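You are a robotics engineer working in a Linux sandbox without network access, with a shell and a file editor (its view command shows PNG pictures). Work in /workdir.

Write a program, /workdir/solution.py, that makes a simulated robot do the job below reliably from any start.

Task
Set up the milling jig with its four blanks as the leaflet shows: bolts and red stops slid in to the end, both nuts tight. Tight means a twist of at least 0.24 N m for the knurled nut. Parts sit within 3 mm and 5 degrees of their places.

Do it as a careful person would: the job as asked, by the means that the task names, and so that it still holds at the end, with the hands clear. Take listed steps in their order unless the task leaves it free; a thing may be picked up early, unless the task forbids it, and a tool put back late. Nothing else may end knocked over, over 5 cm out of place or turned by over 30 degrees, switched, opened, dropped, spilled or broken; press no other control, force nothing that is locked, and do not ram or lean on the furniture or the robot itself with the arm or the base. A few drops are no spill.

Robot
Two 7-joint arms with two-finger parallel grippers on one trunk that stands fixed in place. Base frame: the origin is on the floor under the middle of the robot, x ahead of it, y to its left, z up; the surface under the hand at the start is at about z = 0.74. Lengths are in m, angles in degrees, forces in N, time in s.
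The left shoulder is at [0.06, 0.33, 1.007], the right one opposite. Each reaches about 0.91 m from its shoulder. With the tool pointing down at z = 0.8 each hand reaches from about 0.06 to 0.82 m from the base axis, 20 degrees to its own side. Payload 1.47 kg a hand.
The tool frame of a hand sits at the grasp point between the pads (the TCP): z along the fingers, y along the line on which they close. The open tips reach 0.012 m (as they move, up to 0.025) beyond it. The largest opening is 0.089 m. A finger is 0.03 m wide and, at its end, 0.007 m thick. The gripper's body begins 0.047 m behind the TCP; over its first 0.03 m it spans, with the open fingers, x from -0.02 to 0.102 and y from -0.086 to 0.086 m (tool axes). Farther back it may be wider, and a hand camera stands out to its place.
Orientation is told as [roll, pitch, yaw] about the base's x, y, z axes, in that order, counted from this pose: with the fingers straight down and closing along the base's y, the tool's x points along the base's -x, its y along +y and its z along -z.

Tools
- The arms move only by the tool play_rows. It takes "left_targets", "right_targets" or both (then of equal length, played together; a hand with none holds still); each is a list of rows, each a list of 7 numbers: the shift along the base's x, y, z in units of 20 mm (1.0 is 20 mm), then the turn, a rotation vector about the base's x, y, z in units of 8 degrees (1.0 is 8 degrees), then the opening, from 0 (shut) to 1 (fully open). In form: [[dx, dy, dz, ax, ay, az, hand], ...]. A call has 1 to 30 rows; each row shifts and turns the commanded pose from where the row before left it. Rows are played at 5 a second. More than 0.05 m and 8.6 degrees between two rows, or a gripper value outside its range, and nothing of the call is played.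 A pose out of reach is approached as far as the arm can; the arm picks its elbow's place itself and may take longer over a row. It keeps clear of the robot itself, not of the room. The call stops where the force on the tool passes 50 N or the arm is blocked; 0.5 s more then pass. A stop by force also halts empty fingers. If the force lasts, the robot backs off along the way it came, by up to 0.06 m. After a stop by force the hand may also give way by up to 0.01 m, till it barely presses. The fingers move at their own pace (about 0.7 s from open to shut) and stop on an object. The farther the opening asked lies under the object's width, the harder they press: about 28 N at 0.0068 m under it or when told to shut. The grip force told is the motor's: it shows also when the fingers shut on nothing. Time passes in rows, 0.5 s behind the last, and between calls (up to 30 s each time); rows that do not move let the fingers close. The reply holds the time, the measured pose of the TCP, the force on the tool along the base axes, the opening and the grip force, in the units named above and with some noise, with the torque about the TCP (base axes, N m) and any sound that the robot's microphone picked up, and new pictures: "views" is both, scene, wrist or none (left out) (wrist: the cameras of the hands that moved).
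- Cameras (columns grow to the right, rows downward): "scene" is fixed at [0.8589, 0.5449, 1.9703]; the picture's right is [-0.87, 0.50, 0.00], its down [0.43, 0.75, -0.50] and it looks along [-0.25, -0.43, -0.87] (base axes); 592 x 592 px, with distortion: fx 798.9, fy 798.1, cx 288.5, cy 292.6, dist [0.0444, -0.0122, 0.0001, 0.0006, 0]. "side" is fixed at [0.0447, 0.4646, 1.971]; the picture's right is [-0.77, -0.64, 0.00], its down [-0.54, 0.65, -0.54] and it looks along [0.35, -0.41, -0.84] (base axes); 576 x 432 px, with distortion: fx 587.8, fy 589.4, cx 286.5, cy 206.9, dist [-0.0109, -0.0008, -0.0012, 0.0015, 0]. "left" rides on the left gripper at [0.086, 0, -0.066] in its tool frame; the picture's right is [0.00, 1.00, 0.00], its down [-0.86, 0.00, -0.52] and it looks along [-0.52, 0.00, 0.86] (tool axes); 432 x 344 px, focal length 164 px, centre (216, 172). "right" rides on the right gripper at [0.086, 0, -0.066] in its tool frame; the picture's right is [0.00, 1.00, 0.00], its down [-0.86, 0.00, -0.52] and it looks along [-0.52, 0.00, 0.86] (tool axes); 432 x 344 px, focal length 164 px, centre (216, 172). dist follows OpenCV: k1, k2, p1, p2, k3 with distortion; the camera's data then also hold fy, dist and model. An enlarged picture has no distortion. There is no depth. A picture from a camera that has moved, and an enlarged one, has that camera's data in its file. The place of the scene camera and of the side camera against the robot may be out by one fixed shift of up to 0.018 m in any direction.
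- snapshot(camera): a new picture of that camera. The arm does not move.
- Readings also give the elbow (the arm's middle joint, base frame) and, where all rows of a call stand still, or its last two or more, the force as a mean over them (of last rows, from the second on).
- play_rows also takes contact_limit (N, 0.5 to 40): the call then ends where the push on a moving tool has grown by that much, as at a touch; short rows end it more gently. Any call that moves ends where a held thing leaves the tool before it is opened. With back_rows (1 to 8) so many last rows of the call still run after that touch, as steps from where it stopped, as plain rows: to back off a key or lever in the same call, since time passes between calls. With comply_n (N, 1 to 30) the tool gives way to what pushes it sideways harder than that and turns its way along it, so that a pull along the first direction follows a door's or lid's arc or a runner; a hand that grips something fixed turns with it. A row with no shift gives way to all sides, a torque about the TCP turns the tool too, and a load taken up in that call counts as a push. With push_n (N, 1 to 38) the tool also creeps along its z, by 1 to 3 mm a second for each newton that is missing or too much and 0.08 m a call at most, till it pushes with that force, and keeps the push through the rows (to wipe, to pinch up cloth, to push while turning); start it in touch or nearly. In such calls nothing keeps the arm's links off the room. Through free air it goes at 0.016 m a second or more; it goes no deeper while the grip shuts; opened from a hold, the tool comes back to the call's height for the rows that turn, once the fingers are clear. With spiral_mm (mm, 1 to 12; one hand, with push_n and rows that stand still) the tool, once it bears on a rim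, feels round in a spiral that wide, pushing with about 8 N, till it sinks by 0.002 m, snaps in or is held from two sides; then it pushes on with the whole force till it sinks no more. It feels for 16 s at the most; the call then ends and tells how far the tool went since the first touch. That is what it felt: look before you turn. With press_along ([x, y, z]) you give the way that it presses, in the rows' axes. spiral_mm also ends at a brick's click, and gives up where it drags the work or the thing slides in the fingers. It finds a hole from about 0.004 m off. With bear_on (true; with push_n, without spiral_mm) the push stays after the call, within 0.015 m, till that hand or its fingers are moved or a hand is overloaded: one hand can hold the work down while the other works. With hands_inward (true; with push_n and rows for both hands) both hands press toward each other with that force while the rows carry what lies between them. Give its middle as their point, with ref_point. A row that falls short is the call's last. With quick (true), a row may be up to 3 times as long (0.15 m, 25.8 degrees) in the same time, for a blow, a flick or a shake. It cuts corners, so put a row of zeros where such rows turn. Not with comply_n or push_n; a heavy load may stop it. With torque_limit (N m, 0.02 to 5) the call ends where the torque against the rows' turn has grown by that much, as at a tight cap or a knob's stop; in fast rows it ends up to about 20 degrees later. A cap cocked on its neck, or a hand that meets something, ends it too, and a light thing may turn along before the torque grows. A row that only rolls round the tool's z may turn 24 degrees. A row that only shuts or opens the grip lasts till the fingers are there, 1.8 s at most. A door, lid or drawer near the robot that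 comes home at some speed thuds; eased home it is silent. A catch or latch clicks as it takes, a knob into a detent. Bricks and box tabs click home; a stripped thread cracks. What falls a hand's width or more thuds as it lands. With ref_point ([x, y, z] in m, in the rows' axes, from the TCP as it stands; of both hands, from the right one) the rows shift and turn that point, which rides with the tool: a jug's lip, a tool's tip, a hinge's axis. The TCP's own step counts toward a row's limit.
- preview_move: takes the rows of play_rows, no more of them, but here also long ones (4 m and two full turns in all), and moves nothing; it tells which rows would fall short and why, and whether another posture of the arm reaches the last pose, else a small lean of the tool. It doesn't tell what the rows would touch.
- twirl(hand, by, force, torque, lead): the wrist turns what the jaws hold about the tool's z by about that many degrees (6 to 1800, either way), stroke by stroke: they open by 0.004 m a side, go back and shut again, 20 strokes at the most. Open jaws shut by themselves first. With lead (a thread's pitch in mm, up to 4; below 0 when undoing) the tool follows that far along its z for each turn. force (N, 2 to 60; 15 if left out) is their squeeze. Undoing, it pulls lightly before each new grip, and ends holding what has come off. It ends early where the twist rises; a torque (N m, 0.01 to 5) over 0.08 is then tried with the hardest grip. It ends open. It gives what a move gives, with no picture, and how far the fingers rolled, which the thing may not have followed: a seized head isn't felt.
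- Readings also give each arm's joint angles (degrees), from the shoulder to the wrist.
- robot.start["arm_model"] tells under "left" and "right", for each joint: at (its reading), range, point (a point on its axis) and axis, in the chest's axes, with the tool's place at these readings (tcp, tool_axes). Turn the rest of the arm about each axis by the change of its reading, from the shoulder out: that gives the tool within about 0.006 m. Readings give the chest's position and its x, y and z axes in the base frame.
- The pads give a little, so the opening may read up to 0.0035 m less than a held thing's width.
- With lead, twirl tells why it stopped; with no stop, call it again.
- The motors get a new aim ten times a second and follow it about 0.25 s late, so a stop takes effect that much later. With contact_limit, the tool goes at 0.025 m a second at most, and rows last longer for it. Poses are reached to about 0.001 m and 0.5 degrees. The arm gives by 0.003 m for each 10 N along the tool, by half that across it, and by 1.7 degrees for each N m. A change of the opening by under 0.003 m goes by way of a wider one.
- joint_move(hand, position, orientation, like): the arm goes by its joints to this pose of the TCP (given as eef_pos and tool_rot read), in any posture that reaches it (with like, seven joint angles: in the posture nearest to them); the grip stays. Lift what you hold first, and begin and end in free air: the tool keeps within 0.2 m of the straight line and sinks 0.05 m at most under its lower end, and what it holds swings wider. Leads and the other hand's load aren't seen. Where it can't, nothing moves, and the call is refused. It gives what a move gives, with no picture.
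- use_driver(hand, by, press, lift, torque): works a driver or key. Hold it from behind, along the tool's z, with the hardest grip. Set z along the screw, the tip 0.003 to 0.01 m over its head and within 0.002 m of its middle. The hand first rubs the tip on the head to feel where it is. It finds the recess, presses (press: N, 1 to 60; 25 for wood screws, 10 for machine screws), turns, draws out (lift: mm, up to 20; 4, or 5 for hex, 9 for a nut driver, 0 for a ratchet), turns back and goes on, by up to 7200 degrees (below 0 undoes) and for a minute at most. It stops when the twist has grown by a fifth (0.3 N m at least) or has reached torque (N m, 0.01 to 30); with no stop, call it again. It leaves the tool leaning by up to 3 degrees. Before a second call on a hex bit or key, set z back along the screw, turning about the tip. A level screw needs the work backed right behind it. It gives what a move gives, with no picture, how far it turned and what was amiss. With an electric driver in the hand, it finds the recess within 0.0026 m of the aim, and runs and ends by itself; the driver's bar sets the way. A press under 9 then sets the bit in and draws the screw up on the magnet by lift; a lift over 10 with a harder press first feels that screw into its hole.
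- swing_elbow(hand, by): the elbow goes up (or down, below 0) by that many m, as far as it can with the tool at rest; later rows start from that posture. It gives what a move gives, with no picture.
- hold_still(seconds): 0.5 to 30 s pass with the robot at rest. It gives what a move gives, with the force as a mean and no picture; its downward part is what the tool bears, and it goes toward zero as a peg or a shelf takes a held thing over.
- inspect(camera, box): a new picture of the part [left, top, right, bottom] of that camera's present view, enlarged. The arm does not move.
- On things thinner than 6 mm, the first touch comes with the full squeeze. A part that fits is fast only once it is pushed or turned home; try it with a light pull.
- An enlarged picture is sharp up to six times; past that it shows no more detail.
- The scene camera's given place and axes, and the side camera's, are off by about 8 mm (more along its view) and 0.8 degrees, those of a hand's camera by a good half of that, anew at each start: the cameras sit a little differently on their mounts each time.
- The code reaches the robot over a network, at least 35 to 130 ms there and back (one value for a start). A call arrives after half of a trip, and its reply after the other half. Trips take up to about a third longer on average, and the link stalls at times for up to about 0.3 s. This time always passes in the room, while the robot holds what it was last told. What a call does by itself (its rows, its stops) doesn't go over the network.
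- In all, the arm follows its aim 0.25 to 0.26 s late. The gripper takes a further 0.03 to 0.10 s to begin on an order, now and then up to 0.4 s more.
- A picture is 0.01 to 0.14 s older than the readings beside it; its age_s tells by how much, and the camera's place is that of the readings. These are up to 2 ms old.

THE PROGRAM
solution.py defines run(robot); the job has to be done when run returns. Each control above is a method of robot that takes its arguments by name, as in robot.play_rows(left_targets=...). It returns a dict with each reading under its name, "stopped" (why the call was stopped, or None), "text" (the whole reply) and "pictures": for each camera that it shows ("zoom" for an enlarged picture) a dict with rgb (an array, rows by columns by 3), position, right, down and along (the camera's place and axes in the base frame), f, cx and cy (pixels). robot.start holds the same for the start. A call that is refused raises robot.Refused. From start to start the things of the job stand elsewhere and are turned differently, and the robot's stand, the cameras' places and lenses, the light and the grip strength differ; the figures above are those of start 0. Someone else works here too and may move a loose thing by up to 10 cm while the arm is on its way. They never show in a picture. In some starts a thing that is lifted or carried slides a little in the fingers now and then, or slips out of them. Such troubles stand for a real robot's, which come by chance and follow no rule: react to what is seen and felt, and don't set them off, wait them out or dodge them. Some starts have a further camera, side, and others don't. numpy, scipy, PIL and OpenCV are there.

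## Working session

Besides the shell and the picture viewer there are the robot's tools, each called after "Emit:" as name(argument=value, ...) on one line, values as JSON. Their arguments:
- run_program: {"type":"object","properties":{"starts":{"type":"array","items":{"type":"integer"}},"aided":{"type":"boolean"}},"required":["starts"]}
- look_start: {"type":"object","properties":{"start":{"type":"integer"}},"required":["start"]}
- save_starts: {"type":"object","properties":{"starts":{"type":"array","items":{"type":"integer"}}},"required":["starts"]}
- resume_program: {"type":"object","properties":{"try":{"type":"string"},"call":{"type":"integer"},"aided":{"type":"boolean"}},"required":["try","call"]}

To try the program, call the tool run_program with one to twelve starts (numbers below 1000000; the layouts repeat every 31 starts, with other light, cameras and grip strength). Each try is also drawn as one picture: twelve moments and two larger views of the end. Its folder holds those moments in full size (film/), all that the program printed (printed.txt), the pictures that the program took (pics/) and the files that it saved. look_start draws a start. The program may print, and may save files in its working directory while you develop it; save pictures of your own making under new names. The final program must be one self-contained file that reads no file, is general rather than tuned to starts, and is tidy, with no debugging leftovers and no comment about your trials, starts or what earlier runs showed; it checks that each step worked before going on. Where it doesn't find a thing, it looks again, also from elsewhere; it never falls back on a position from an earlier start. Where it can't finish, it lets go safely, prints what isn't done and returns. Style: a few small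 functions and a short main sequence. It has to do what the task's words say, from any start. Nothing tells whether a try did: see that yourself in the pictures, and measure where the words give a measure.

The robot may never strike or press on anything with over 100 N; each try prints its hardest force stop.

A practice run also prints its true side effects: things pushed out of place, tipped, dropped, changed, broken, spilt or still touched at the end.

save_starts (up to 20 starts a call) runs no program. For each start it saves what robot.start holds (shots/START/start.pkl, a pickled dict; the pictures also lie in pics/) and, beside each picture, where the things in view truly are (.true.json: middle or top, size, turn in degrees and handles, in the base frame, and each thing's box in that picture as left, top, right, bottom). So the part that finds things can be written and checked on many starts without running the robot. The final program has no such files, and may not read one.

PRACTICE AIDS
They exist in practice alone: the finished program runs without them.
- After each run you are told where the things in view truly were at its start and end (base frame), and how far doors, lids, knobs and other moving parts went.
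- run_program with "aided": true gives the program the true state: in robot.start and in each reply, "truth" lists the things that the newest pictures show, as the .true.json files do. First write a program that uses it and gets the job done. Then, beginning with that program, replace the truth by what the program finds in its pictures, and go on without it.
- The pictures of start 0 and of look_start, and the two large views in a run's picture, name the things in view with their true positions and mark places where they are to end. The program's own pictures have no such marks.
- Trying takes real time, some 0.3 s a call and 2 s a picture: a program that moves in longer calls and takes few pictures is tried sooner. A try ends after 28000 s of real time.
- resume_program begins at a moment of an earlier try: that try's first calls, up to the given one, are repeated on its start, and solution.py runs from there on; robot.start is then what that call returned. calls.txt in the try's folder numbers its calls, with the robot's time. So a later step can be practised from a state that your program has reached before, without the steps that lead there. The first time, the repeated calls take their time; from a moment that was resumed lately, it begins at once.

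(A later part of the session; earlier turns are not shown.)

View /workdir/pics/m.png

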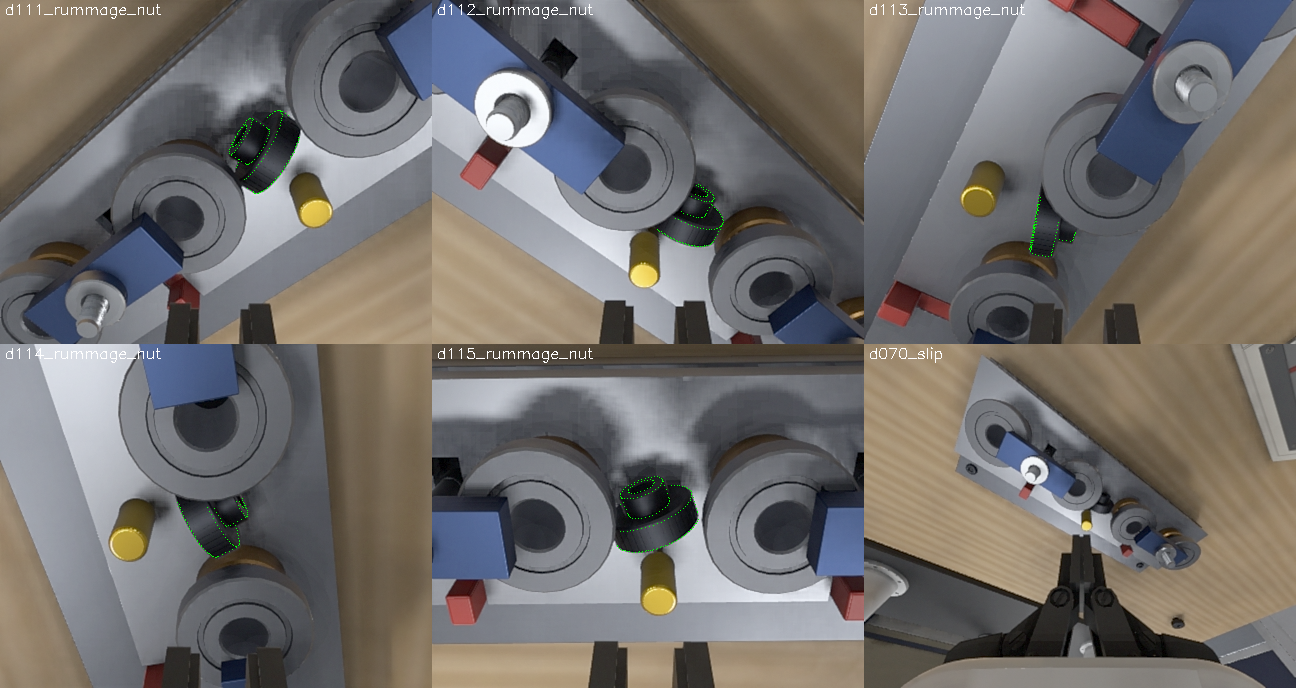

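```bash
cd /workdir && wc -l src/*
```

```text
  317 src/a_shapes.py
  301 src/b_vision.py
  213 src/c_arm.py
  122 src/d_bench.py
  343 src/e_plan.py
  391 src/f_act.py
  157 src/g_main.py
 1844 total
```

```bash
cd /workdir && cat src/f_act.py src/g_main.py
```

```text
# ---------------------------------------------------------------- handling

TORQUES = np.linspace(0.335, 0.265, 8)      # N m, for a nut; less each time, as a weak grip slips
PITCH = 1.5         # mm, of its thread
THREAD = 0.008      # a nut stands this far over its seat where its thread begins


def clear_over(arm, pose):
    """The pose above this one in which the fingers and their load clear the parts."""
    return overhead(pose, max(HANG, -(arm.load.skin @ pose[2, :3]).min() if arm.load else 0))


def travel(bench, goal):
    """Go up, over and down to a pose, passing in front of the leaflet."""
    arm = bench.arm
    up, over = clear_over(arm, arm.pose), clear_over(arm, goal)
    stops = [arm.pose]
    for pose in (up, in_front(up, bench.jig), in_front(over, bench.jig), over):
        if norm(pose - stops[-1]) > 0.004:
            stops.append(pose)
    if len(stops) > 1:
        arm.move(*stops[1:])
    arm.reach(over)
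    arm.reach(goal)


def call_on(bench, arm):
    """Send the other arm home, and give this one a good posture."""
    if bench.arm is not arm:
        send_home(bench)
        bench.arm = arm
    if abs(arm.read("joint angles")[2]) > 50:
        level = tool_at(*in_front(arm.pose, bench.jig)[:3, 3], angles(arm.pose @ DOWN)[0])
        arm.move(overhead(arm.pose, 0.1), overhead(level, 0.1))
        if arm.pose[2, 3] > TABLE + CRUISE + 0.09:
            arm.straighten_elbow()


def send_home(bench):
    travel(bench, bench.arm.home)
    call_on(bench, bench.arm)


def look_from(bench, spot, winding):
    """Bring a hand over a spot of the table, or as near to it as it gets."""
    arm = bench.arm if bench.arm.side * spot[1, 3] > -0.1 else bench.arms[bench.arm.side > 0]
    pose = in_front(tool_at(max(0.34, spot[0, 3]), spot[1, 3], 0.93, arm.bearing(spot) + winding), bench.jig)
    while arm.slack(pose) < 0.015:
        pose = at(*(np.array([0.45, 0.3 * arm.side]) - pose[:2, 3]) * 0.05) @ pose
    call_on(bench, arm)
    travel(bench, pose)


def look_closely(bench, point, radius, windings):
    """Enlarged pictures of a point from these sides."""
    views = []
    for winding in sorted(windings, key=lambda winding: abs(winding - bench.arm.winding(bench.arm.pose))):
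        look_from(bench, at(*point), winding)
        views.append(bench.arm.look_at(point, radius))
    return views


def examine(bench, thing, gone=()):
    """Look closely at a sighted part, and note it; the answer is whether it is there."""
    views = look_closely(bench, thing.middle, max(0.06, 0.85 * thing.shape.height), (100, 260))
    score, thing = recognise(views, thing, bench.things(*gone))
    return score > 0.4 and bench.note(thing, gone)


def rummage(bench, point):
    """Look near a point for missing parts that lie or lean on other things, and confirm them from new sides."""
    views = look_closely(bench, point, 0.085, (100, 180, 260))
    for shape in filter(bench.missing, PARTS):
        known = bench.things()
        part = Thing(shape, locate_anyhow(views, shape, point, known))
        log("   rummage", shape.name, point, part.middle, round(tilt(part.pose)), [quality([v], shape, part.pose, known) for v in views])  # DBG
        if bench.could_hold(part) and worst_quality(views, part, known) > 0.3:
            more = look_closely(bench, part.middle, 0.07, (140, 220))
            part.pose = refine(views + more, shape, part.pose, np.eye(6), known)
            log("   rummage again", part.middle, round(tilt(part.pose)), [quality([v], shape, part.pose, known) for v in views + more])  # DBG
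            for view in views + more: dump("rummage_" + shape.name, view, (shape, part.pose, known))  # DBG
            if worst_quality(more, part, known) > {BOLT: 0.36, LINER: 0.6}.get(shape, 0.45):
                log("   found", shape.name, "astray")  # DBG
                bench.loose.append(part)


def scan(bench):
    """Look from where the hand is for parts that are missing, or no longer where they were."""
    def wanted(shape):
        return bench.missing(shape) or any(part.shape is shape for part in gone)

    view = bench.arm.look()
    gone = [part for part in bench.loose if bench.has_gone(part, view)]
    log2("   gone", [(part.shape.name, part.pose[:2, 3]) for part in gone])  # DBG
    for shape in filter(wanted, PARTS):
        hints, tried = [hint for rest in shape.rests for hint in sightings([view], rest, bench.things(*gone))], []
        for _, thing in sorted(hints, key=lambda hint: -hint[0]):
            fresh = bench.is_free(thing, gone) and all(norm(thing.middle - other) > 0.03 for other in tried)
            if fresh and wanted(shape) and len(tried) < 3:
                tried.append(thing.middle)
                examine(bench, thing, gone)


def measure(bench, part, flips=(0,)):
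    """Look closely at a part that rests on something; the answer is its pose, or None."""
    view = bench.arm.look_at(part.middle, max(0.04, 0.7 * part.shape.height))
    others = bench.things(part)
    turns = [a + b for a in flips for b in range(-12, 13, 4)] if len(part.turns(6)) > 1 else [0]
    pose, score = locate([view], part.shape, part.pose, 0.01 if tilt(part.pose) > 20 else 0.006, turns, others)
    log("   measure", part.shape.name, (pose - part.pose)[:3, 3] * 1000, angles(inv(part.pose) @ pose)[0], score)  # DBG
    dump("measure_" + part.shape.name, view, (part.shape, pose, others))  # DBG
    return pose if score > 0.35 else None


def approach(bench, plan):
    """Bring the open fingers over a part, and make sure that it and its neighbours are as planned."""
    arm, part, before = plan.arm, plan.part, plan.part.pose
    call_on(bench, arm)
    arm.asked = plan.width + 2 * GAP - max(0, 0.003 - plan.room)
    travel(bench, clear_over(arm, plan.tool))
    scan(bench)
    if norm(part.pose - before) > 0.004:
        raise Trouble(f"a {part.shape.name} has been moved")
    call_on(bench, arm)
    travel(bench, clear_over(arm, plan.tool))
    if room(bench, arm, [before], plan.grasp, plan.width, obstacles(bench, before, part)) < plan.room - 0.003:
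        raise Trouble(f"something new stands beside a {part.shape.name}")
    arm.move(plan.hover(0.02))
    pose = measure(bench, part, (0, 180) if part.shape is STOP else (0,))
    if pose is None:
        bench.loose.remove(part)
        raise Trouble(f"a {part.shape.name} is no longer where it was")
    part.pose = pose
    space = room(bench, arm, [pose], plan.grasp, plan.width, obstacles(bench, pose, part))
    if norm(twist_between(before, pose)[3:]) > 0.5 or space < min(0.002, plan.room - 0.002):
        raise Trouble(f"the way to a {part.shape.name} is not as planned")


def grasp_part(plan):
    """Come down around a part and shut the fingers on it; a washer is so low that they go down to the table."""
    arm, part, name, tool = plan.arm, plan.part, plan.part.shape.name, plan.tool
    arm.reach(plan.hover(0.004))
    arm.feel(arm.way_to(raised(tool, -0.006 if part.shape is WASHER else 0)), 3)
    if arm.way_to(tool)[2] < -0.003:
        raise arm.failure(tool, f"met something on the way to a {name}")
    arm.grip(0)
    if abs(arm.opening - plan.width + 0.001) > 0.0035:
        raise arm.failure(tool, f"missed a {name}")
    held = inv(arm.pose) @ part.pose
    arm.load, arm.width = Thing(part.shape, at(y=-(held @ plan.grasp)[1, 3]) @ held), plan.width


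def take(bench, plan):
    approach(bench, plan)
    grasp_part(plan)
    bench.loose.remove(plan.part)


def check_load(arm, view):
    """Measure how the load sits in the fingers: as it was taken, slid along them, or also tilted."""
    shape, tool = arm.load.shape, arm.pose
    x, y, z = tool[:3, :3].T
    expected, pads, none = tool @ arm.load.pose, tool @ at(z=tip_depth(arm.width) - 0.008), np.zeros(3)
    spun = [expected @ at(yaw=turn) for turn in (range(-24, 25, 12) if shape is BOLT else [0])]
    slid = [pose @ at(z=-by) for pose in spun for by in ((0, 0.024, 0.048) if shape is BOLT else [0])]
    tilted = [pads @ at(pitch=angle) @ inv(pads) @ pose for pose in slid for angle in range(-24, 25, 4)]
    twists = [np.r_[x, none], np.r_[y, none]] + [np.r_[none, expected[:3, 2]]] * bool(shape.period)
    fits = []
    for doubt, guesses, axes, span, more in ((0, spun, [x, y], 0.002, []),
                                             (0.05, slid, [x, UP], 0.014, [np.r_[UP, none]]),
                                             (0.12, tilted, [x, z], 0.014, [np.r_[z, none], np.r_[none, y]])):
        for guess in search([view], shape, guesses, axes, span, 0.001):
            pose = refine([view], shape, guess, np.array(twists + more))
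            sideways = abs(x @ (pose @ inv(expected) @ pads - pads)[:3, 3])
            fits.append((quality([view], shape, pose) - doubt - 0.1 * ramp(sideways, 0.001, 0.003), pose))
            log2("      fit", doubt, (inv(tool) @ (pose - expected))[:3, 3] * 1000, angles(inv(expected) @ pose), fits[-1][0])  # DBG
    score, pose = max(fits, key=lambda fit: fit[0])
    log("   hold", shape.name, (inv(tool) @ (pose - expected))[:3, 3] * 1000, angles(inv(expected) @ pose), [max(f[0] for f in part) for part in np.array_split(np.array(fits, object), [min(3, len(spun)), 2 * min(3, len(spun))])])  # DBG
    dump("hold_" + shape.name, view, (shape, pose), (shape, expected))  # DBG
    if score < 0.2:
        raise Trouble(f"a {shape.name} isn't seen in the fingers")
    arm.load.pose = inv(tool) @ pose


def sight(bench, seat):
    """Measure the load and its seat in one picture; the answer is how far the seat lies from where it was thought."""
    arm = bench.arm
    load = Thing(arm.load.shape, arm.pose @ arm.load.pose)
    view = arm.look_at((load.middle + seat.entry[:3, 3]) / 2 - 0.01 * UP, 0.07)
    check_load(arm, view)
    load.pose = arm.pose @ arm.load.pose
    others = bench.things()[1:] + [load]
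    jig = refine([view], JIG_TOP, bench.jig, SHIFT_AND_TURN, others, reaches=(7, 4, 3, 2))
    shift = jig @ inv(bench.jig) if quality([view], JIG_TOP, jig, others) > 0.5 else np.eye(4)
    log("   jig", (shift @ seat.entry - seat.entry)[:3, 3] * 1000, angles(shift)[0], quality([view], JIG_TOP, jig, others))  # DBG
    items = [(load.shape, load.pose), (JIG_TOP, jig, others)]  # DBG
    if seat.shape in (CLAMP, WASHER, NUT):
        end = shift @ raised(seat.entry, -0.004)
        pose, score = locate([view], BOLT_END, end, 0.003, others=[load], step=0.0005)
        log("   bolt end", (pose - end)[:3, 3] * 1000, score)  # DBG
        items.append((BOLT_END, pose, [load]))  # DBG
        if score > 0.3:
            shift = pose @ inv(end) @ shift
    dump("sight_" + seat.shape.name, view, *items)  # DBG
    return shift


def slide_in(arm, entry, end):
    """Set the load on the apron and push it along the slot.

    Where it meets the mouth, try beside that, unless it may have been shoved along the fingers.
    """
    arm.move(raised(entry, 0.006))
    if not arm.feel(-0.014 * UP, 2.5):
        return False
    log("   apron", arm.way_to(entry) * -1000)  # DBG
    along = (end - entry)[:3, 3] / apart(entry, end)
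    across, press = np.cross(UP, along), -0.0012 * UP
    for sidestep in arm.side * np.array([0.0004, 0.0009, 0, 0.0013, -0.0006]):    # the shoulder joint lags a little
        arm.regrip(press + across * (arm.way_to(end) @ across + sidestep))
        touched = arm.feel(along * (arm.way_to(end) @ along + 0.006), 7)
        log("   slid to", (arm.pose - end)[:3, 3] * 1000)  # DBG
        if touched and apart(arm.pose, end) < 0.004:
            return True
        shoved = apart(arm.pose, entry) > 0.008
        arm.feel(along * (arm.way_to(entry) @ along) - press, 20)
        if shoved:
            break
    if apart(arm.pose, entry) > 0.004:
        arm.load = None
        raise Trouble("a part is stuck in its slot")
    return False


def lower_in(arm, entry, end):
    """Lower the load into its hole, or over its bolt; where it stays on the rim, aim anew and then feel round."""
    for attempt in range(4):
        if attempt == 0:
            arm.move(entry)
        elif attempt == 2:
            arm.move(at(*(end - arm.pose)[:2, 3] * 0.6) @ entry)
        elif attempt == 3:
            arm.play([arm.row()] * 2, push_n=12, spiral_mm=3, press_along=[0, 0, -1])
            log("   SPIRAL to", (arm.pose - end)[:3, 3] * 1000)  # DBG
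        arm.feel(UP * (arm.way_to(end)[2] - 0.006), 12)
        log("   lowered to", (arm.pose - end)[:3, 3] * 1000)  # DBG
        if arm.way_to(end)[2] > -0.002:
            if apart(arm.pose, end) < 0.0035:
                return True
            break
    arm.feel(UP * arm.way_to(entry)[2], 20)
    return False


def twirl(arm, by, torque):
    """Turn a nut on its bolt, and the open hand back; the answer is whether the twist rose to this torque."""
    start, arm.load = arm.aim, None
    stopped = arm.call("twirl", hand=arm.name, by=by, force=15, torque=float(torque), lead=PITCH if by > 0 else -PITCH)
    if arm.opening < arm.width - 0.003:
        raise Trouble("a nut is not on its bolt")
    arm.grip(arm.width + 3 * GAP)
    arm.move(start)
    return "torque asked for" in (stopped or "")


def start_nut(arm, entry, end):
    """Set the nut on its bolt and turn it; a light pull tells whether the thread has taken."""
    nut = arm.load
    if not lower_in(arm, entry, raised(end, THREAD)):
        return False
    twirl(arm, 400, TORQUES[0])
    arm.load = nut
    arm.grip(0)
    return arm.feel(0.02 * UP, 5)


def let_go(bench):
    arm = bench.arm
    arm.load = None
    arm.grip(arm.width + 2 * GAP)
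    arm.move(clear_over(arm, raised(arm.pose, 0.03)))


def mount(bench, plan):
    """Bring the load into its seat."""
    arm, seat, turn = plan.arm, plan.seat, at(yaw=plan.turn)
    fit = {BOLT: slide_in, STOP: slide_in, NUT: start_nut}.get(seat.shape, lower_in)
    for _ in range(3):
        back = at(x=-0.025 if seat.shape is CLAMP else 0)
        travel(bench, raised(seat.entry @ turn @ inv(arm.load.pose) @ back, 0.065 if seat.shape is BOLT else 0.03))
        shift = sight(bench, seat)
        moved = arm.load.pose @ plan.grasp
        if norm(moved[:3, 3]) > 0.009 or tilt(plan.grasp @ arm.load.pose) > 4:
            raise Trouble(f"a {seat.shape.name} has slid in the fingers")
        if fit(arm, *(shift @ pose @ turn @ inv(arm.load.pose) for pose in (seat.entry, seat.pose))):
            bench.mounted.append(seat)
            return let_go(bench)
    raise Trouble(f"a {seat.shape.name} doesn't go into its place")


def set_down(bench, plan):
    """Set the load down on a free spot."""
    arm, part = plan.arm, Thing(plan.seat.shape, plan.seat.pose @ at(yaw=plan.turn))
    travel(bench, raised(part.pose @ inv(arm.load.pose), 0.035))
    check_load(arm, arm.look_at(apply(arm.pose, arm.load.middle), 0.06))
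    end = part.pose @ inv(arm.load.pose)
    arm.move(raised(end, 0.008))
    arm.feel(arm.way_to(raised(end, -0.008)), 4)
    log("   set down", (arm.pose - end)[:3, 3] * 1000)  # DBG
    if arm.way_to(end)[2] < -0.006:
        bench.furniture.append(part)
        raise Trouble(f"something lies where a {part.shape.name} was to be set down")
    let_go(bench)
    if not examine(bench, part):
        raise Trouble(f"a {part.shape.name} isn't where it was set down")


def reach_for(bench, arm, tool, opening):
    """Bring a hand with this opening to just over a pose."""
    call_on(bench, arm)
    arm.asked = opening
    travel(bench, raised(tool, 0.025))


def stop_near(bench, seat):
    return min((other for other in bench.mounted if other.shape is STOP), key=lambda stop: apart(stop.pose, seat.pose))


def push_home(bench, stop):
    """Push a stop, and the bolt before it, to the end of their slot with the shut fingers."""
    plan, stroke = best_plan(bench, [Thing(STOP, stop.pose @ at(-0.033))], but=stop), 0.025 * stop.pose[:3, 0]
    if plan.room < 0:
        raise Trouble("no hand gets at a stop")
    arm, start = plan.arm, at(*-stroke) @ plan.tool
    reach_for(bench, arm, start, 0)
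    pushed = not arm.feel(arm.way_to(start), 3) and not arm.feel(arm.way_to(plan.tool), 8) and arm.feel(stroke, 8)
    log("   pushed", (arm.pose - plan.tool)[:3, 3] * 1000)  # DBG
    back = at(*-0.4 * stroke) @ arm.pose
    arm.move(back, clear_over(arm, back))
    if not pushed:
        raise Trouble("a stop isn't where it was put")


def turn_nut(bench, nut, by):
    """Undo a nut by so much or, from 0 up, run it down till it is tight, and try the torque once more."""
    plan, tight = best_plan(bench, [nut], styles=STYLES[:1]), 0
    arm, arm.width = plan.arm, plan.width
    reach_for(bench, arm, plan.tool, plan.width + 2 * GAP)
    arm.move(plan.tool)
    for torque in TORQUES:
        tight += twirl(arm, 120 if tight else by, torque)
        if tight == 2 or by < 0:
            return let_go(bench)
    raise Trouble("a nut doesn't get tight")


def secure(bench, nut):
    """Tighten a nut with its bolt at the end of the slot; the bolt's head turns a little and shoves the stop."""
    stop = stop_near(bench, nut)
    for attempt in range(2):
        if attempt:
            turn_nut(bench, nut, -180)
        push_home(bench, stop)
        turn_nut(bench, nut, 1800)
        push_home(bench, stop)
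        if sits_right(bench, stop):
            return
    raise Trouble("a stop doesn't stay at the end of its slot")


def misfit(seat, pose):
    """How far a part is from its seat, as a share of what is allowed."""
    turn = abs(angles(inv(seat.pose) @ pose)[0]) if seat.shape is CLAMP else 0
    play = 0.002 if seat.shape in (CLAMP, WASHER) else 0       # they go along with the loose bolt
    return max(apart(seat.pose, pose) / (0.003 + play), turn / 5)


def sits_right(bench, seat):
    """Look whether a part sits right, from further sides if the first leaves a doubt."""
    arm, misfits = bench.arm, []
    for winding in (None, 240, 120):
        if winding:
            travel(bench, clear_over(arm, tool_at(*seat.pose[:3, 3], winding + arm.bearing(seat.pose))))
        pose = measure(bench, seat)
        if pose is not None:
            misfits.append(misfit(seat, pose))
            if misfits[-1] < 0.75:
                return True
    return bool(misfits) and np.mean(misfits) < 1


# ---------------------------------------------------------------- the job

def sweep(arm, x):
    """Wide pictures of an arm's half of the table, looking outward and then inward."""
    views = []
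    for yaw, ahead, ys in ((90, 0.61, (0.05, 0.28, 0.5)), (270, 0.45, (0.5, 0.28, 0.05))):
        for y in ys:
            arm.move(tool_at(ahead + x, arm.side * y, 1.0, arm.side * yaw))
            views.append(arm.look())
    return views


def close_ups(arm, jig):
    """Pictures of the jig from three sides."""
    views, point = [], apply(jig, [-0.01, 0.08 * arm.side, PLATE])
    for yaw, lean in ((270, 0), (180, 15), (90, 0)):
        arm.move(aimed(point, arm.side * yaw, lean, 0.215))
        views.append(arm.look_at(point, 0.095))
    return views


def get_bearings(bench, arm):
    """Find the jig and calibrate an arm's camera on it; the answer is the wide pictures taken."""
    wide, jig = [], bench.jig
    for x in (0, -0.08, 0.05):
        wide += sweep(arm, x)
        arm.bias = np.mean([view.bias for view in wide], axis=0)
        if bench.jig is None:
            jig = find_jig(wide)
        if jig is not None:
            close = close_ups(arm, jig)
            calibrate(arm, close + wide, jig)
            KEEP[arm.name], KEEP["cal" + arm.name] = wide, close  # DBG
            log("calibrated", arm.name, arm.bias * 1000, arm.mount[:3, 3] * 1000, angles(arm.mount), (inv(arm.frame) @ jig)[:3, 3] * 1000, angles(arm.frame), [quality([view], JIG_TOP, jig) for view in close])  # DBG
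            arm.move(raised(arm.pose, 0.06))
            if min(quality([view], JIG_TOP, jig) for view in close) > 0.55:
                bench.jig = jig
                return wide
    raise Trouble(f"the {arm.name} camera doesn't find the jig")


def survey(bench):
    """Find the jig and all that stands around it."""
    left, right = bench.arms
    right.move(right.home)
    bench.arm = left
    views = get_bearings(bench, left)
    left.move(left.home)
    bench.arm, right.frame = right, left.frame
    views += get_bearings(bench, right)
    pickle.dump(({k: [vdict(v) for v in vs] for k, vs in KEEP.items()}, bench.jig), open("views.pkl", "wb"))  # DBG
    bench.furniture = find_furniture(views, bench.jig)
    seen = [sighting for shape in PARTS for sighting in sightings(views, shape.rests[0], bench.things())]
    for _, thing in sorted(seen, key=lambda sighting: -sighting[0]):
        bench.note(thing)
    log("missing", [(s.name, bench.missing(s)) for s in PARTS if bench.missing(s)])  # DBG


def look_around(bench):
    """Look from one place after another, the nearest first, till no part is missing."""
    here = bench.arm.pose
    spots = [bench.jig @ at(x, y) for x, y in product((-0.22, -0.07, 0.08), spaced(-0.5, 0.5, 0.17))]
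    scan(bench)
    for spot in sorted(spots, key=lambda spot: apart(spot, here)):
        if not bench.complete and bench.searches < 3:
            look_from(bench, spot, 240 if bench.searches % 2 else 120)
            scan(bench)
    for point in bench.nooks(here)[:12]:
        if not bench.complete and bench.searches < 2:
            rummage(bench, point)
    bench.searches = 0 if bench.complete else bench.searches + 1
    log("missing", [(s.name, bench.missing(s)) for s in PARTS if bench.missing(s)])  # DBG


def free_hand(bench):
    """Set down what the hand holds, and lift it clear."""
    arm = bench.arm
    if arm.load:
        set_down(bench, plan_release(bench))
    elif arm.asked == 0:
        arm.grip(min(FULL_OPENING, arm.opening + 2 * GAP))
    arm.move(overhead(arm.pose, 0.06))


def righting(bench):
    """A plan for a toppled part, if there is one; it is made with both arms at home."""
    for part in bench.loose:
        if part.toppled:
            send_home(bench)
            plan = plan_recovery(bench, part)
            if plan:
                return plan


def fill(bench, seat):
    """Bring a part into its seat, setting aside what is in the way."""
    for _ in range(8):
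        if seat in bench.mounted:
            break
        save_state(bench)  # DBG
        plan = righting(bench) or next_plan(bench, seat)
        log("PLAN", describe(plan), "" if plan.seat is seat else "ASIDE")  # DBG
        if plan.seat is seat and seat.shape is CLAMP:
            push_home(bench, stop_near(bench, seat))
        take(bench, plan)
        (mount if plan.seat is seat else set_down)(bench, plan)
    else:
        raise Trouble(f"there is no room for a {seat.shape.name}")
    if seat.shape is NUT:
        secure(bench, seat)
    if not sits_right(bench, seat):
        if seat.shape not in (BOLT, STOP, NUT):     # it lifts off, so it is taken again like a loose part
            bench.mounted.remove(seat)
            bench.loose.append(Thing(seat.shape, seat.pose))
        raise Trouble(f"a {seat.shape.name} doesn't sit right")


def persist(bench, step, *arguments):
    """Do a step; after a trouble, free the hand, look around and try again."""
    for attempt in range(10):
        try:
            if attempt:
                free_hand(bench)
                look_around(bench)
            return step(bench, *arguments)
        except Trouble as trouble:
            print(f"Trouble: {trouble}")
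            log("TROUBLE", trouble)  # DBG
            last = trouble
            if str(trouble).count("slipped"): dump("slip", bench.arm.look())  # DBG
            if str(trouble).startswith("no ") and attempt > 3: break  # DBG
    raise last


def park(bench):
    """Leave both hands empty and at home."""
    try:
        free_hand(bench)
        send_home(bench)
    except Trouble as trouble:
        print(f"The {bench.arm.name} hand is not at home: {trouble}")


def run(robot):
    bench = Bench(robot)
    try:
        survey(bench)
        for seat in seats(bench.jig):
            persist(bench, fill, seat)
        print("The jig is set up.")
    except Trouble as trouble:
        left = [seat.shape.name for seat in seats(np.eye(4))[len(bench.mounted):]]
        print(f"Not done, as {trouble}. Still to be mounted: {', '.join(left) or 'nothing'}.")
    if bench.jig is not None:
        park(bench)
```

```bash
cd /workdir && cat src/a_shapes.py
```

```text
"""Set up the milling jig: bolts, stops, pin, liners, blanks, clamps, washers and nuts.

Everything is found with the two hand cameras, by fitting the edges of known shapes.
Poses are 4 x 4 matrices, lengths are in m and angles in degrees.
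"""
from copy import copy
from dataclasses import dataclass, replace
from functools import cache, cached_property
from itertools import chain, islice, product

import cv2
import numpy as np
from numpy.linalg import inv, norm
from scipy.ndimage import map_coordinates, maximum_filter
from scipy.spatial import KDTree
from scipy.spatial.transform import Rotation

TABLE = 0.74
UP = np.array([0.0, 0.0, 1.0])
DOWN = np.diag([-1.0, 1.0, -1.0, 1.0])


# ---------------------------------------------------------------- poses

def at(x=0.0, y=0.0, z=0.0, yaw=0.0, pitch=0.0, roll=0.0):
    pose = np.eye(4)
    pose[:3, :3] = Rotation.from_euler("xyz", [roll, pitch, yaw], degrees=True).as_matrix()
    pose[:3, 3] = x, y, z
    return pose


def angles(pose):
    """Yaw, pitch and roll."""
    (a, _, _), (b, _, _), (c, d, e) = pose[:3, :3]
    return np.degrees(np.arctan2([b, -c, d], [a, np.hypot(a, b), e]))


def apply(pose, points):
    return np.asarray(points) @ pose[:3, :3].T + pose[:3, 3]


def twisted(pose, twist):
    """The pose after a small shift and turn (radians) along the base axes, about its own origin."""
    result = pose.copy()
    result[:3, :3] = Rotation.from_rotvec(twist[3:]).as_matrix() @ pose[:3, :3]
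    result[:3, 3] += twist[:3]
    return result


def twist_between(a, b):
    return np.r_[(b - a)[:3, 3], Rotation.from_matrix(b[:3, :3] @ a[:3, :3].T).as_rotvec()]


def apart(a, b):
    """Distance between two poses, seen from above."""
    return norm(a[:2, 3] - b[:2, 3])


def tilt(pose):
    """Angle between a pose's z and the vertical."""
    return np.degrees(np.arccos(np.clip(pose[2, 2], -1, 1)))


def wrapped(angle):
    return (angle + 180) % 360 - 180


def ramp(value, low, high):
    return np.clip((value - low) / (high - low), 0, 1)


# ---------------------------------------------------------------- shapes

def segment(a, b):
    """Rows of point and direction along a straight edge."""
    a, b = np.array(a, float), np.array(b, float)
    count = int(np.clip(norm(b - a) / 0.0015, 3, 60))
    points = a + np.outer((np.arange(count) + 0.5) / count, b - a)
    return np.hstack([points, np.tile((b - a) / norm(b - a), (count, 1))])


def circle(radius, z, x=0.0, y=0.0):
    """Rows of point and direction along a level circle."""
    turn = np.linspace(0, 2 * np.pi, int(np.clip(radius * 4000, 24, 72)), endpoint=False)
    c, s, zero = np.cos(turn), np.sin(turn), 0 * turn
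    return np.c_[x + radius * c, y + radius * s, z + zero, -s, c, zero]


def spaced(low, high, step):
    return np.linspace(low, high, int(np.ceil((high - low) / step)) + 1)


def inner(low, high):
    """Places between these bounds at which a finger can get a hold."""
    return spaced(low + 0.005, high - 0.005, 0.013) if high - low > 0.017 else [(low + high) / 2]


class Box:
    def __init__(self, x, y, z):
        self.low, self.high = np.array([x, y, z], float).T

    @cached_property
    def wire(self):
        corners = list(product(*zip(self.low, self.high)))
        return np.vstack([segment(corners[i], corners[i | bit])
                          for i in range(8) for bit in (1, 2, 4) if not i & bit])

    def edges(self, eye):
        return self.wire

    def crossing(self, points, rays, inset):
        ends = np.stack([(self.low + inset - points) / rays, (self.high - inset - points) / rays])
        return ends.min(0).max(1), ends.max(0).min(1)

    def skin(self, step):
        grid = np.array(list(product(*(spaced(a, b, step) for a, b in zip(self.low, self.high)))))
        return grid[((grid == self.low) | (grid == self.high)).any(1)]

    def pinches(self, up):
        for way in np.eye(3):
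            marks = [[(a + b) / 2] if across else inner(a, b) for a, b, across in zip(self.low, self.high, way)]
            yield from ((point, way, (self.high - self.low) @ way) for point in product(*marks))


class Cylinder:
    def __init__(self, radius, z):
        self.radius, self.z = radius, np.array(z, float)
        self.rims = [circle(radius, height) for height in z]

    def edges(self, eye):
        half = np.arccos(min(1.0, self.radius / (norm(eye[:2]) + 1e-9)))
        turns = np.arctan2(eye[1], eye[0]) + np.array([-half, half])
        sides = self.radius * np.c_[np.cos(turns), np.sin(turns)]
        return np.vstack(self.rims + [segment([*xy, self.z[0]], [*xy, self.z[1]]) for xy in sides])

    def crossing(self, points, rays, inset):
        a, b = (rays[:, :2] ** 2).sum(1), (points[:, :2] * rays[:, :2]).sum(1)
        c = (points[:, :2] ** 2).sum(1) - (self.radius - inset) ** 2
        root = np.sqrt(np.maximum(b * b - a * c, 0))
        ends = ((self.z + [inset, -inset])[:, None] - points[:, 2]) / rays[:, 2]
        return np.maximum((-b - root) / a, ends.min(0)), np.minimum((root - b) / a, ends.max(0))

    def skin(self, step):
        rings = [(self.radius, z) for z in spaced(*self.z, step)]
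        rings += product(spaced(0, self.radius, step)[:-1], self.z)
        return np.array([(r * np.cos(t), r * np.sin(t), z) for r, z in rings
                         for t in spaced(0, 2 * np.pi, step / max(r, 1e-6))])

    def pinches(self, up):
        level = np.degrees(np.arctan2(up[0], -up[1]))
        for z, turn in product(inner(*self.z), (0, 45, 90, 135) if abs(up[2]) > 0.95 else [0]):
            yield (0, 0, z + 0.0015 * up[2]), at(yaw=level + turn)[:3, 0], 2 * self.radius


def hidden(solids, points, eye, inset):
    """Which points the solids hide from the eye."""
    result = np.zeros(len(points), bool)
    for solid in solids:
        enter, leave = solid.crossing(points, eye - points + 1e-9, inset)
        result |= np.minimum(leave, 1) > np.maximum(enter, 0) + 1e-9
    return result


@dataclass(eq=False)
class Shape:
    name: str
    colour: str
    solids: list
    marks: list = ()        # further edges: bores and chamfers
    period: int = 0         # it looks the same after this turn about z; 0 if it is round
    count: int = 0
    level: float = 0.0      # the height at which its colour shows best from above
    grip: tuple = ()        # x and z of the fingertips when it is held
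    widths: tuple = ()      # its width there: along y, then along x
    tilts: tuple = ()       # pitch and roll of each way in which it can lie
    settles: float = 0.0    # let go with this tilt, it falls flat by itself
    spacing: float = 0.006  # of the points that stand for its skin

    def edges(self, eye):
        """The edges that can be seen from a point of the shape's own frame."""
        edges = np.vstack([solid.edges(eye) for solid in self.solids] + list(self.marks))
        return edges[~hidden(self.solids, edges[:, :3], eye, 0.0002)]

    @cached_property
    def skin(self):
        return np.vstack([solid.skin(self.spacing) for solid in self.solids])

    @cached_property
    def height(self):
        return max((solid.skin(1)[:, 2].max() for solid in self.solids), default=0)

    @cached_property
    def attitudes(self):
        """It turned in all ways, in even steps, with its middle at the origin."""
        middle = UP * self.height / 2
        step = np.degrees(0.009 / norm(self.skin - middle, axis=1).max())
        spins = range(0, self.period or 1, 180 if self is BOLT else 30)
        return [at(yaw=yaw, pitch=pitch) @ at(*-middle, spin)
                for pitch in spaced(0, 90 if self in (PIN, LINER, CLAMP, WASHER) else 180, step)
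                for yaw in spaced(0, 360, step / max(np.sin(np.radians(pitch)), 1e-3))[1:] for spin in spins]

    def resting(self, pose):
        """The shape turned like this pose, on the table, with its middle over the origin."""
        turned = at(*-pose[:3, 3]) @ pose
        x, y, _ = apply(turned, UP * self.height / 2)
        return at(-x, -y, TABLE + max(0, -apply(turned, self.skin)[:, 2].min())) @ turned

    @cached_property
    def rests(self):
        """It upright, and then in each way in which it can lie."""
        return [Thing(self, self.resting(at(pitch=pitch, roll=roll))) for pitch, roll in ((0, 0), *self.tilts)]


@dataclass(eq=False)
class Thing:
    shape: Shape
    pose: np.ndarray

    @property
    def skin(self):
        return apply(self.pose, self.shape.skin)

    @property
    def middle(self):
        return apply(self.pose, UP * self.shape.height / 2)

    @property
    def toppled(self):
        """Whether it rests in any other way than upright on the table."""
        return tilt(self.pose) > 1 or self.pose[2, 3] > TABLE + 0.001

    def turns(self, step):
        """The turns about the vertical that make it look different."""
        lying = 20 < tilt(self.pose) < 170
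        return range(0, 360 if lying else self.shape.period or 1, step)

    def hides(self, points, eye, margin):
        back = inv(self.pose)
        return hidden(self.shape.solids, apply(back, points), apply(back, eye), -margin)

    def covers(self, other):
        return self.hides([other.middle - UP], other.middle + UP, 0.005)[0]


def both(half):
    return -half, half


BOLT = Shape("bolt", "metal",
             [Box(both(0.0137), both(0.0097), (0.0003, 0.0092)), Cylinder(0.0055, (0.009, 0.0215)),
              Cylinder(0.005, (0.0215, 0.062)), Cylinder(0.0047, (0.062, 0.099))], [circle(0.004, 0.1)],
             period=180, count=2, level=0.009, grip=(0, 0.034), widths=(0.01,), tilts=((95.7, 0), (0, 93.2)))
STOP = Shape("stop", "red",
             [Box(both(0.0222), both(0.0097), (0.0003, 0.008)),
              Box((-0.0065, 0.0222), both(0.0054), (0.008, 0.0197)),
              Box((-0.0222, -0.0065), both(0.0054), (0.008, 0.0397))],
             period=360, count=2, level=0.02, grip=(-0.0143, 0.024), widths=(0.0114, 0.016),
             tilts=((0, 97.7), (0, -97.7), (90, 0), (-90, 0), (145.2, 0)))
PIN = Shape("pin", "yellow", [Cylinder(0.0079, (0.0008, 0.049))], [circle(0.0068, 0), circle(0.0068, 0.05)],
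            count=1, level=0.04, grip=(0, 0.027), widths=(0.016,), tilts=((90, 0),))
LINER = Shape("liner", "bronze", [Cylinder(0.0219, (0.0008, 0.033))],
              [circle(0.0208, 0.034), circle(0.0185, 0.034), circle(0.01735, 0.0328), circle(0.0185, 0)],
              count=4, level=0.03, grip=(0, 0.0225), widths=(0.044,), tilts=((90, 0),))
BLANK = Shape("blank", "metal", [Cylinder(0.0169, (0.0008, 0.05)), Cylinder(0.0289, (0.0505, 0.061))],
              [circle(0.028, 0.062), circle(0.0109, 0.062), circle(0.01, 0.061)],
              count=4, level=0.06, grip=(0, 0.044), widths=(0.058,), tilts=((76.4, 0), (180, 0)))
CLAMP = Shape("clamp", "blue", [Box(both(0.0358), both(0.0128), (0.0002, 0.0139))], [circle(0.0058, 0.014)],
              period=180, count=2, level=0.012, grip=(0, 0.003), widths=(0.026, 0.072), tilts=((0, 90),), settles=40)
WASHER = Shape("washer", "metal", [Cylinder(0.0124, (0.0004, 0.0075))],
               [circle(0.0119, 0.008), circle(0.0058, 0.008), circle(0.0058, 0)],
               count=2, level=0.008, grip=(0, 0.001), widths=(0.025,), tilts=((90, 0),), settles=45)
NUT = Shape("nut", "metal", [Cylinder(0.009, (0.0005, 0.0095)), Cylinder(0.0182, (0.0095, 0.0193))],
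            [circle(0.0173, 0.02), circle(0.0061, 0.02), circle(0.0055, 0)],
            count=2, level=0.018, grip=(0, 0.007), widths=(0.036,), tilts=((44.4, 0), (90, 0), (180, 0)))
BOLT_END = Shape("bolt", "metal", [Cylinder(0.0047, (-0.016, -0.001))], [circle(0.004, 0)])
PARTS = BOLT, STOP, PIN, LINER, BLANK, CLAMP, WASHER, NUT

# The jig's frame: on the table under the middle of the row of bores, x along the slots.
APRON, PLATE, MOUTH = 0.02, 0.04, -0.06
BORES, SLOTS, PIN_HOLE = (-0.135, -0.045, 0.045, 0.135), (0.09, -0.09), -0.04


def plate_edges():
    corners = [(MOUTH, -0.185)]
    for y in sorted(SLOTS):
        corners += [(MOUTH, y - 0.00635), (0.0142, y - 0.00635), (0.0142, y + 0.00635), (MOUTH, y + 0.00635)]
    corners += [(MOUTH, 0.185), (0.045, 0.185), (0.045, -0.185), corners[0]]
    return ([segment((*a, PLATE), (*b, PLATE)) for a, b in zip(corners, corners[1:])]
            + [circle(0.02224, PLATE, 0, y) for y in BORES] + [circle(0.0081, PLATE, PIN_HOLE)])


JIG = Shape("jig", "metal", [Box((-0.1, 0.045), both(0.186), (0, APRON)),
                             Box((MOUTH, 0.045), both(0.185), (APRON, PLATE))], level=0.035)
JIG_TOP = Shape("jig", "metal", [], plate_edges(), period=360)
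LEAFLET = Shape("leaflet", "metal", [Box((0, 0.003), both(0.215), (0, 0.302))], period=360, spacing=0.014)
BIN = Shape("bin", "yellow", [Box(both(0.117), both(0.071), (0, 0.127))], period=180, level=0.06, spacing=0.012)


def tip_depth(opening):
    """How far the fingertips reach beyond the TCP; they swing on links."""
    return 0.0252 - 0.0547 + np.sqrt(0.0547 ** 2 - (opening / 2 - 0.009) ** 2)


def finger(opening):
    """Boxes around the finger on the tool's +y side."""
    y, tip = opening / 2, tip_depth(opening)
    return [Box(both(0.015), (y, y + 0.007), (tip - 0.018, tip)),
            Box(both(0.015), (y, y + 0.012), (tip - 0.04, tip - 0.018)),
            Box(both(0.016), (y, y + 0.02), (tip - 0.056, tip - 0.04)),
            Box(both(0.012), (y, max(0.056, y + 0.042)), (-0.08, tip - 0.056))]


LENS = at(0.0865, 0, -0.0668, yaw=90) @ at(roll=-31.13)     # a hand's camera in its tool frame
PALM = Box(both(0.021), (0, 0.05), (-0.08, -0.047))
HAND = [PALM, Box(both(0.034), (0, 0.056), (-0.14, -0.077)), Box(both(0.06), (0, 0.06), (-0.32, -0.14)),
        Box((-0.06, 0), (0, 0.025), (-0.14, -0.08)),
        Box((0.066, 0.106), (0, 0.022), (-0.1, -0.046)), Box((0, 0.09), (0, 0.015), (-0.15, -0.07))]
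```

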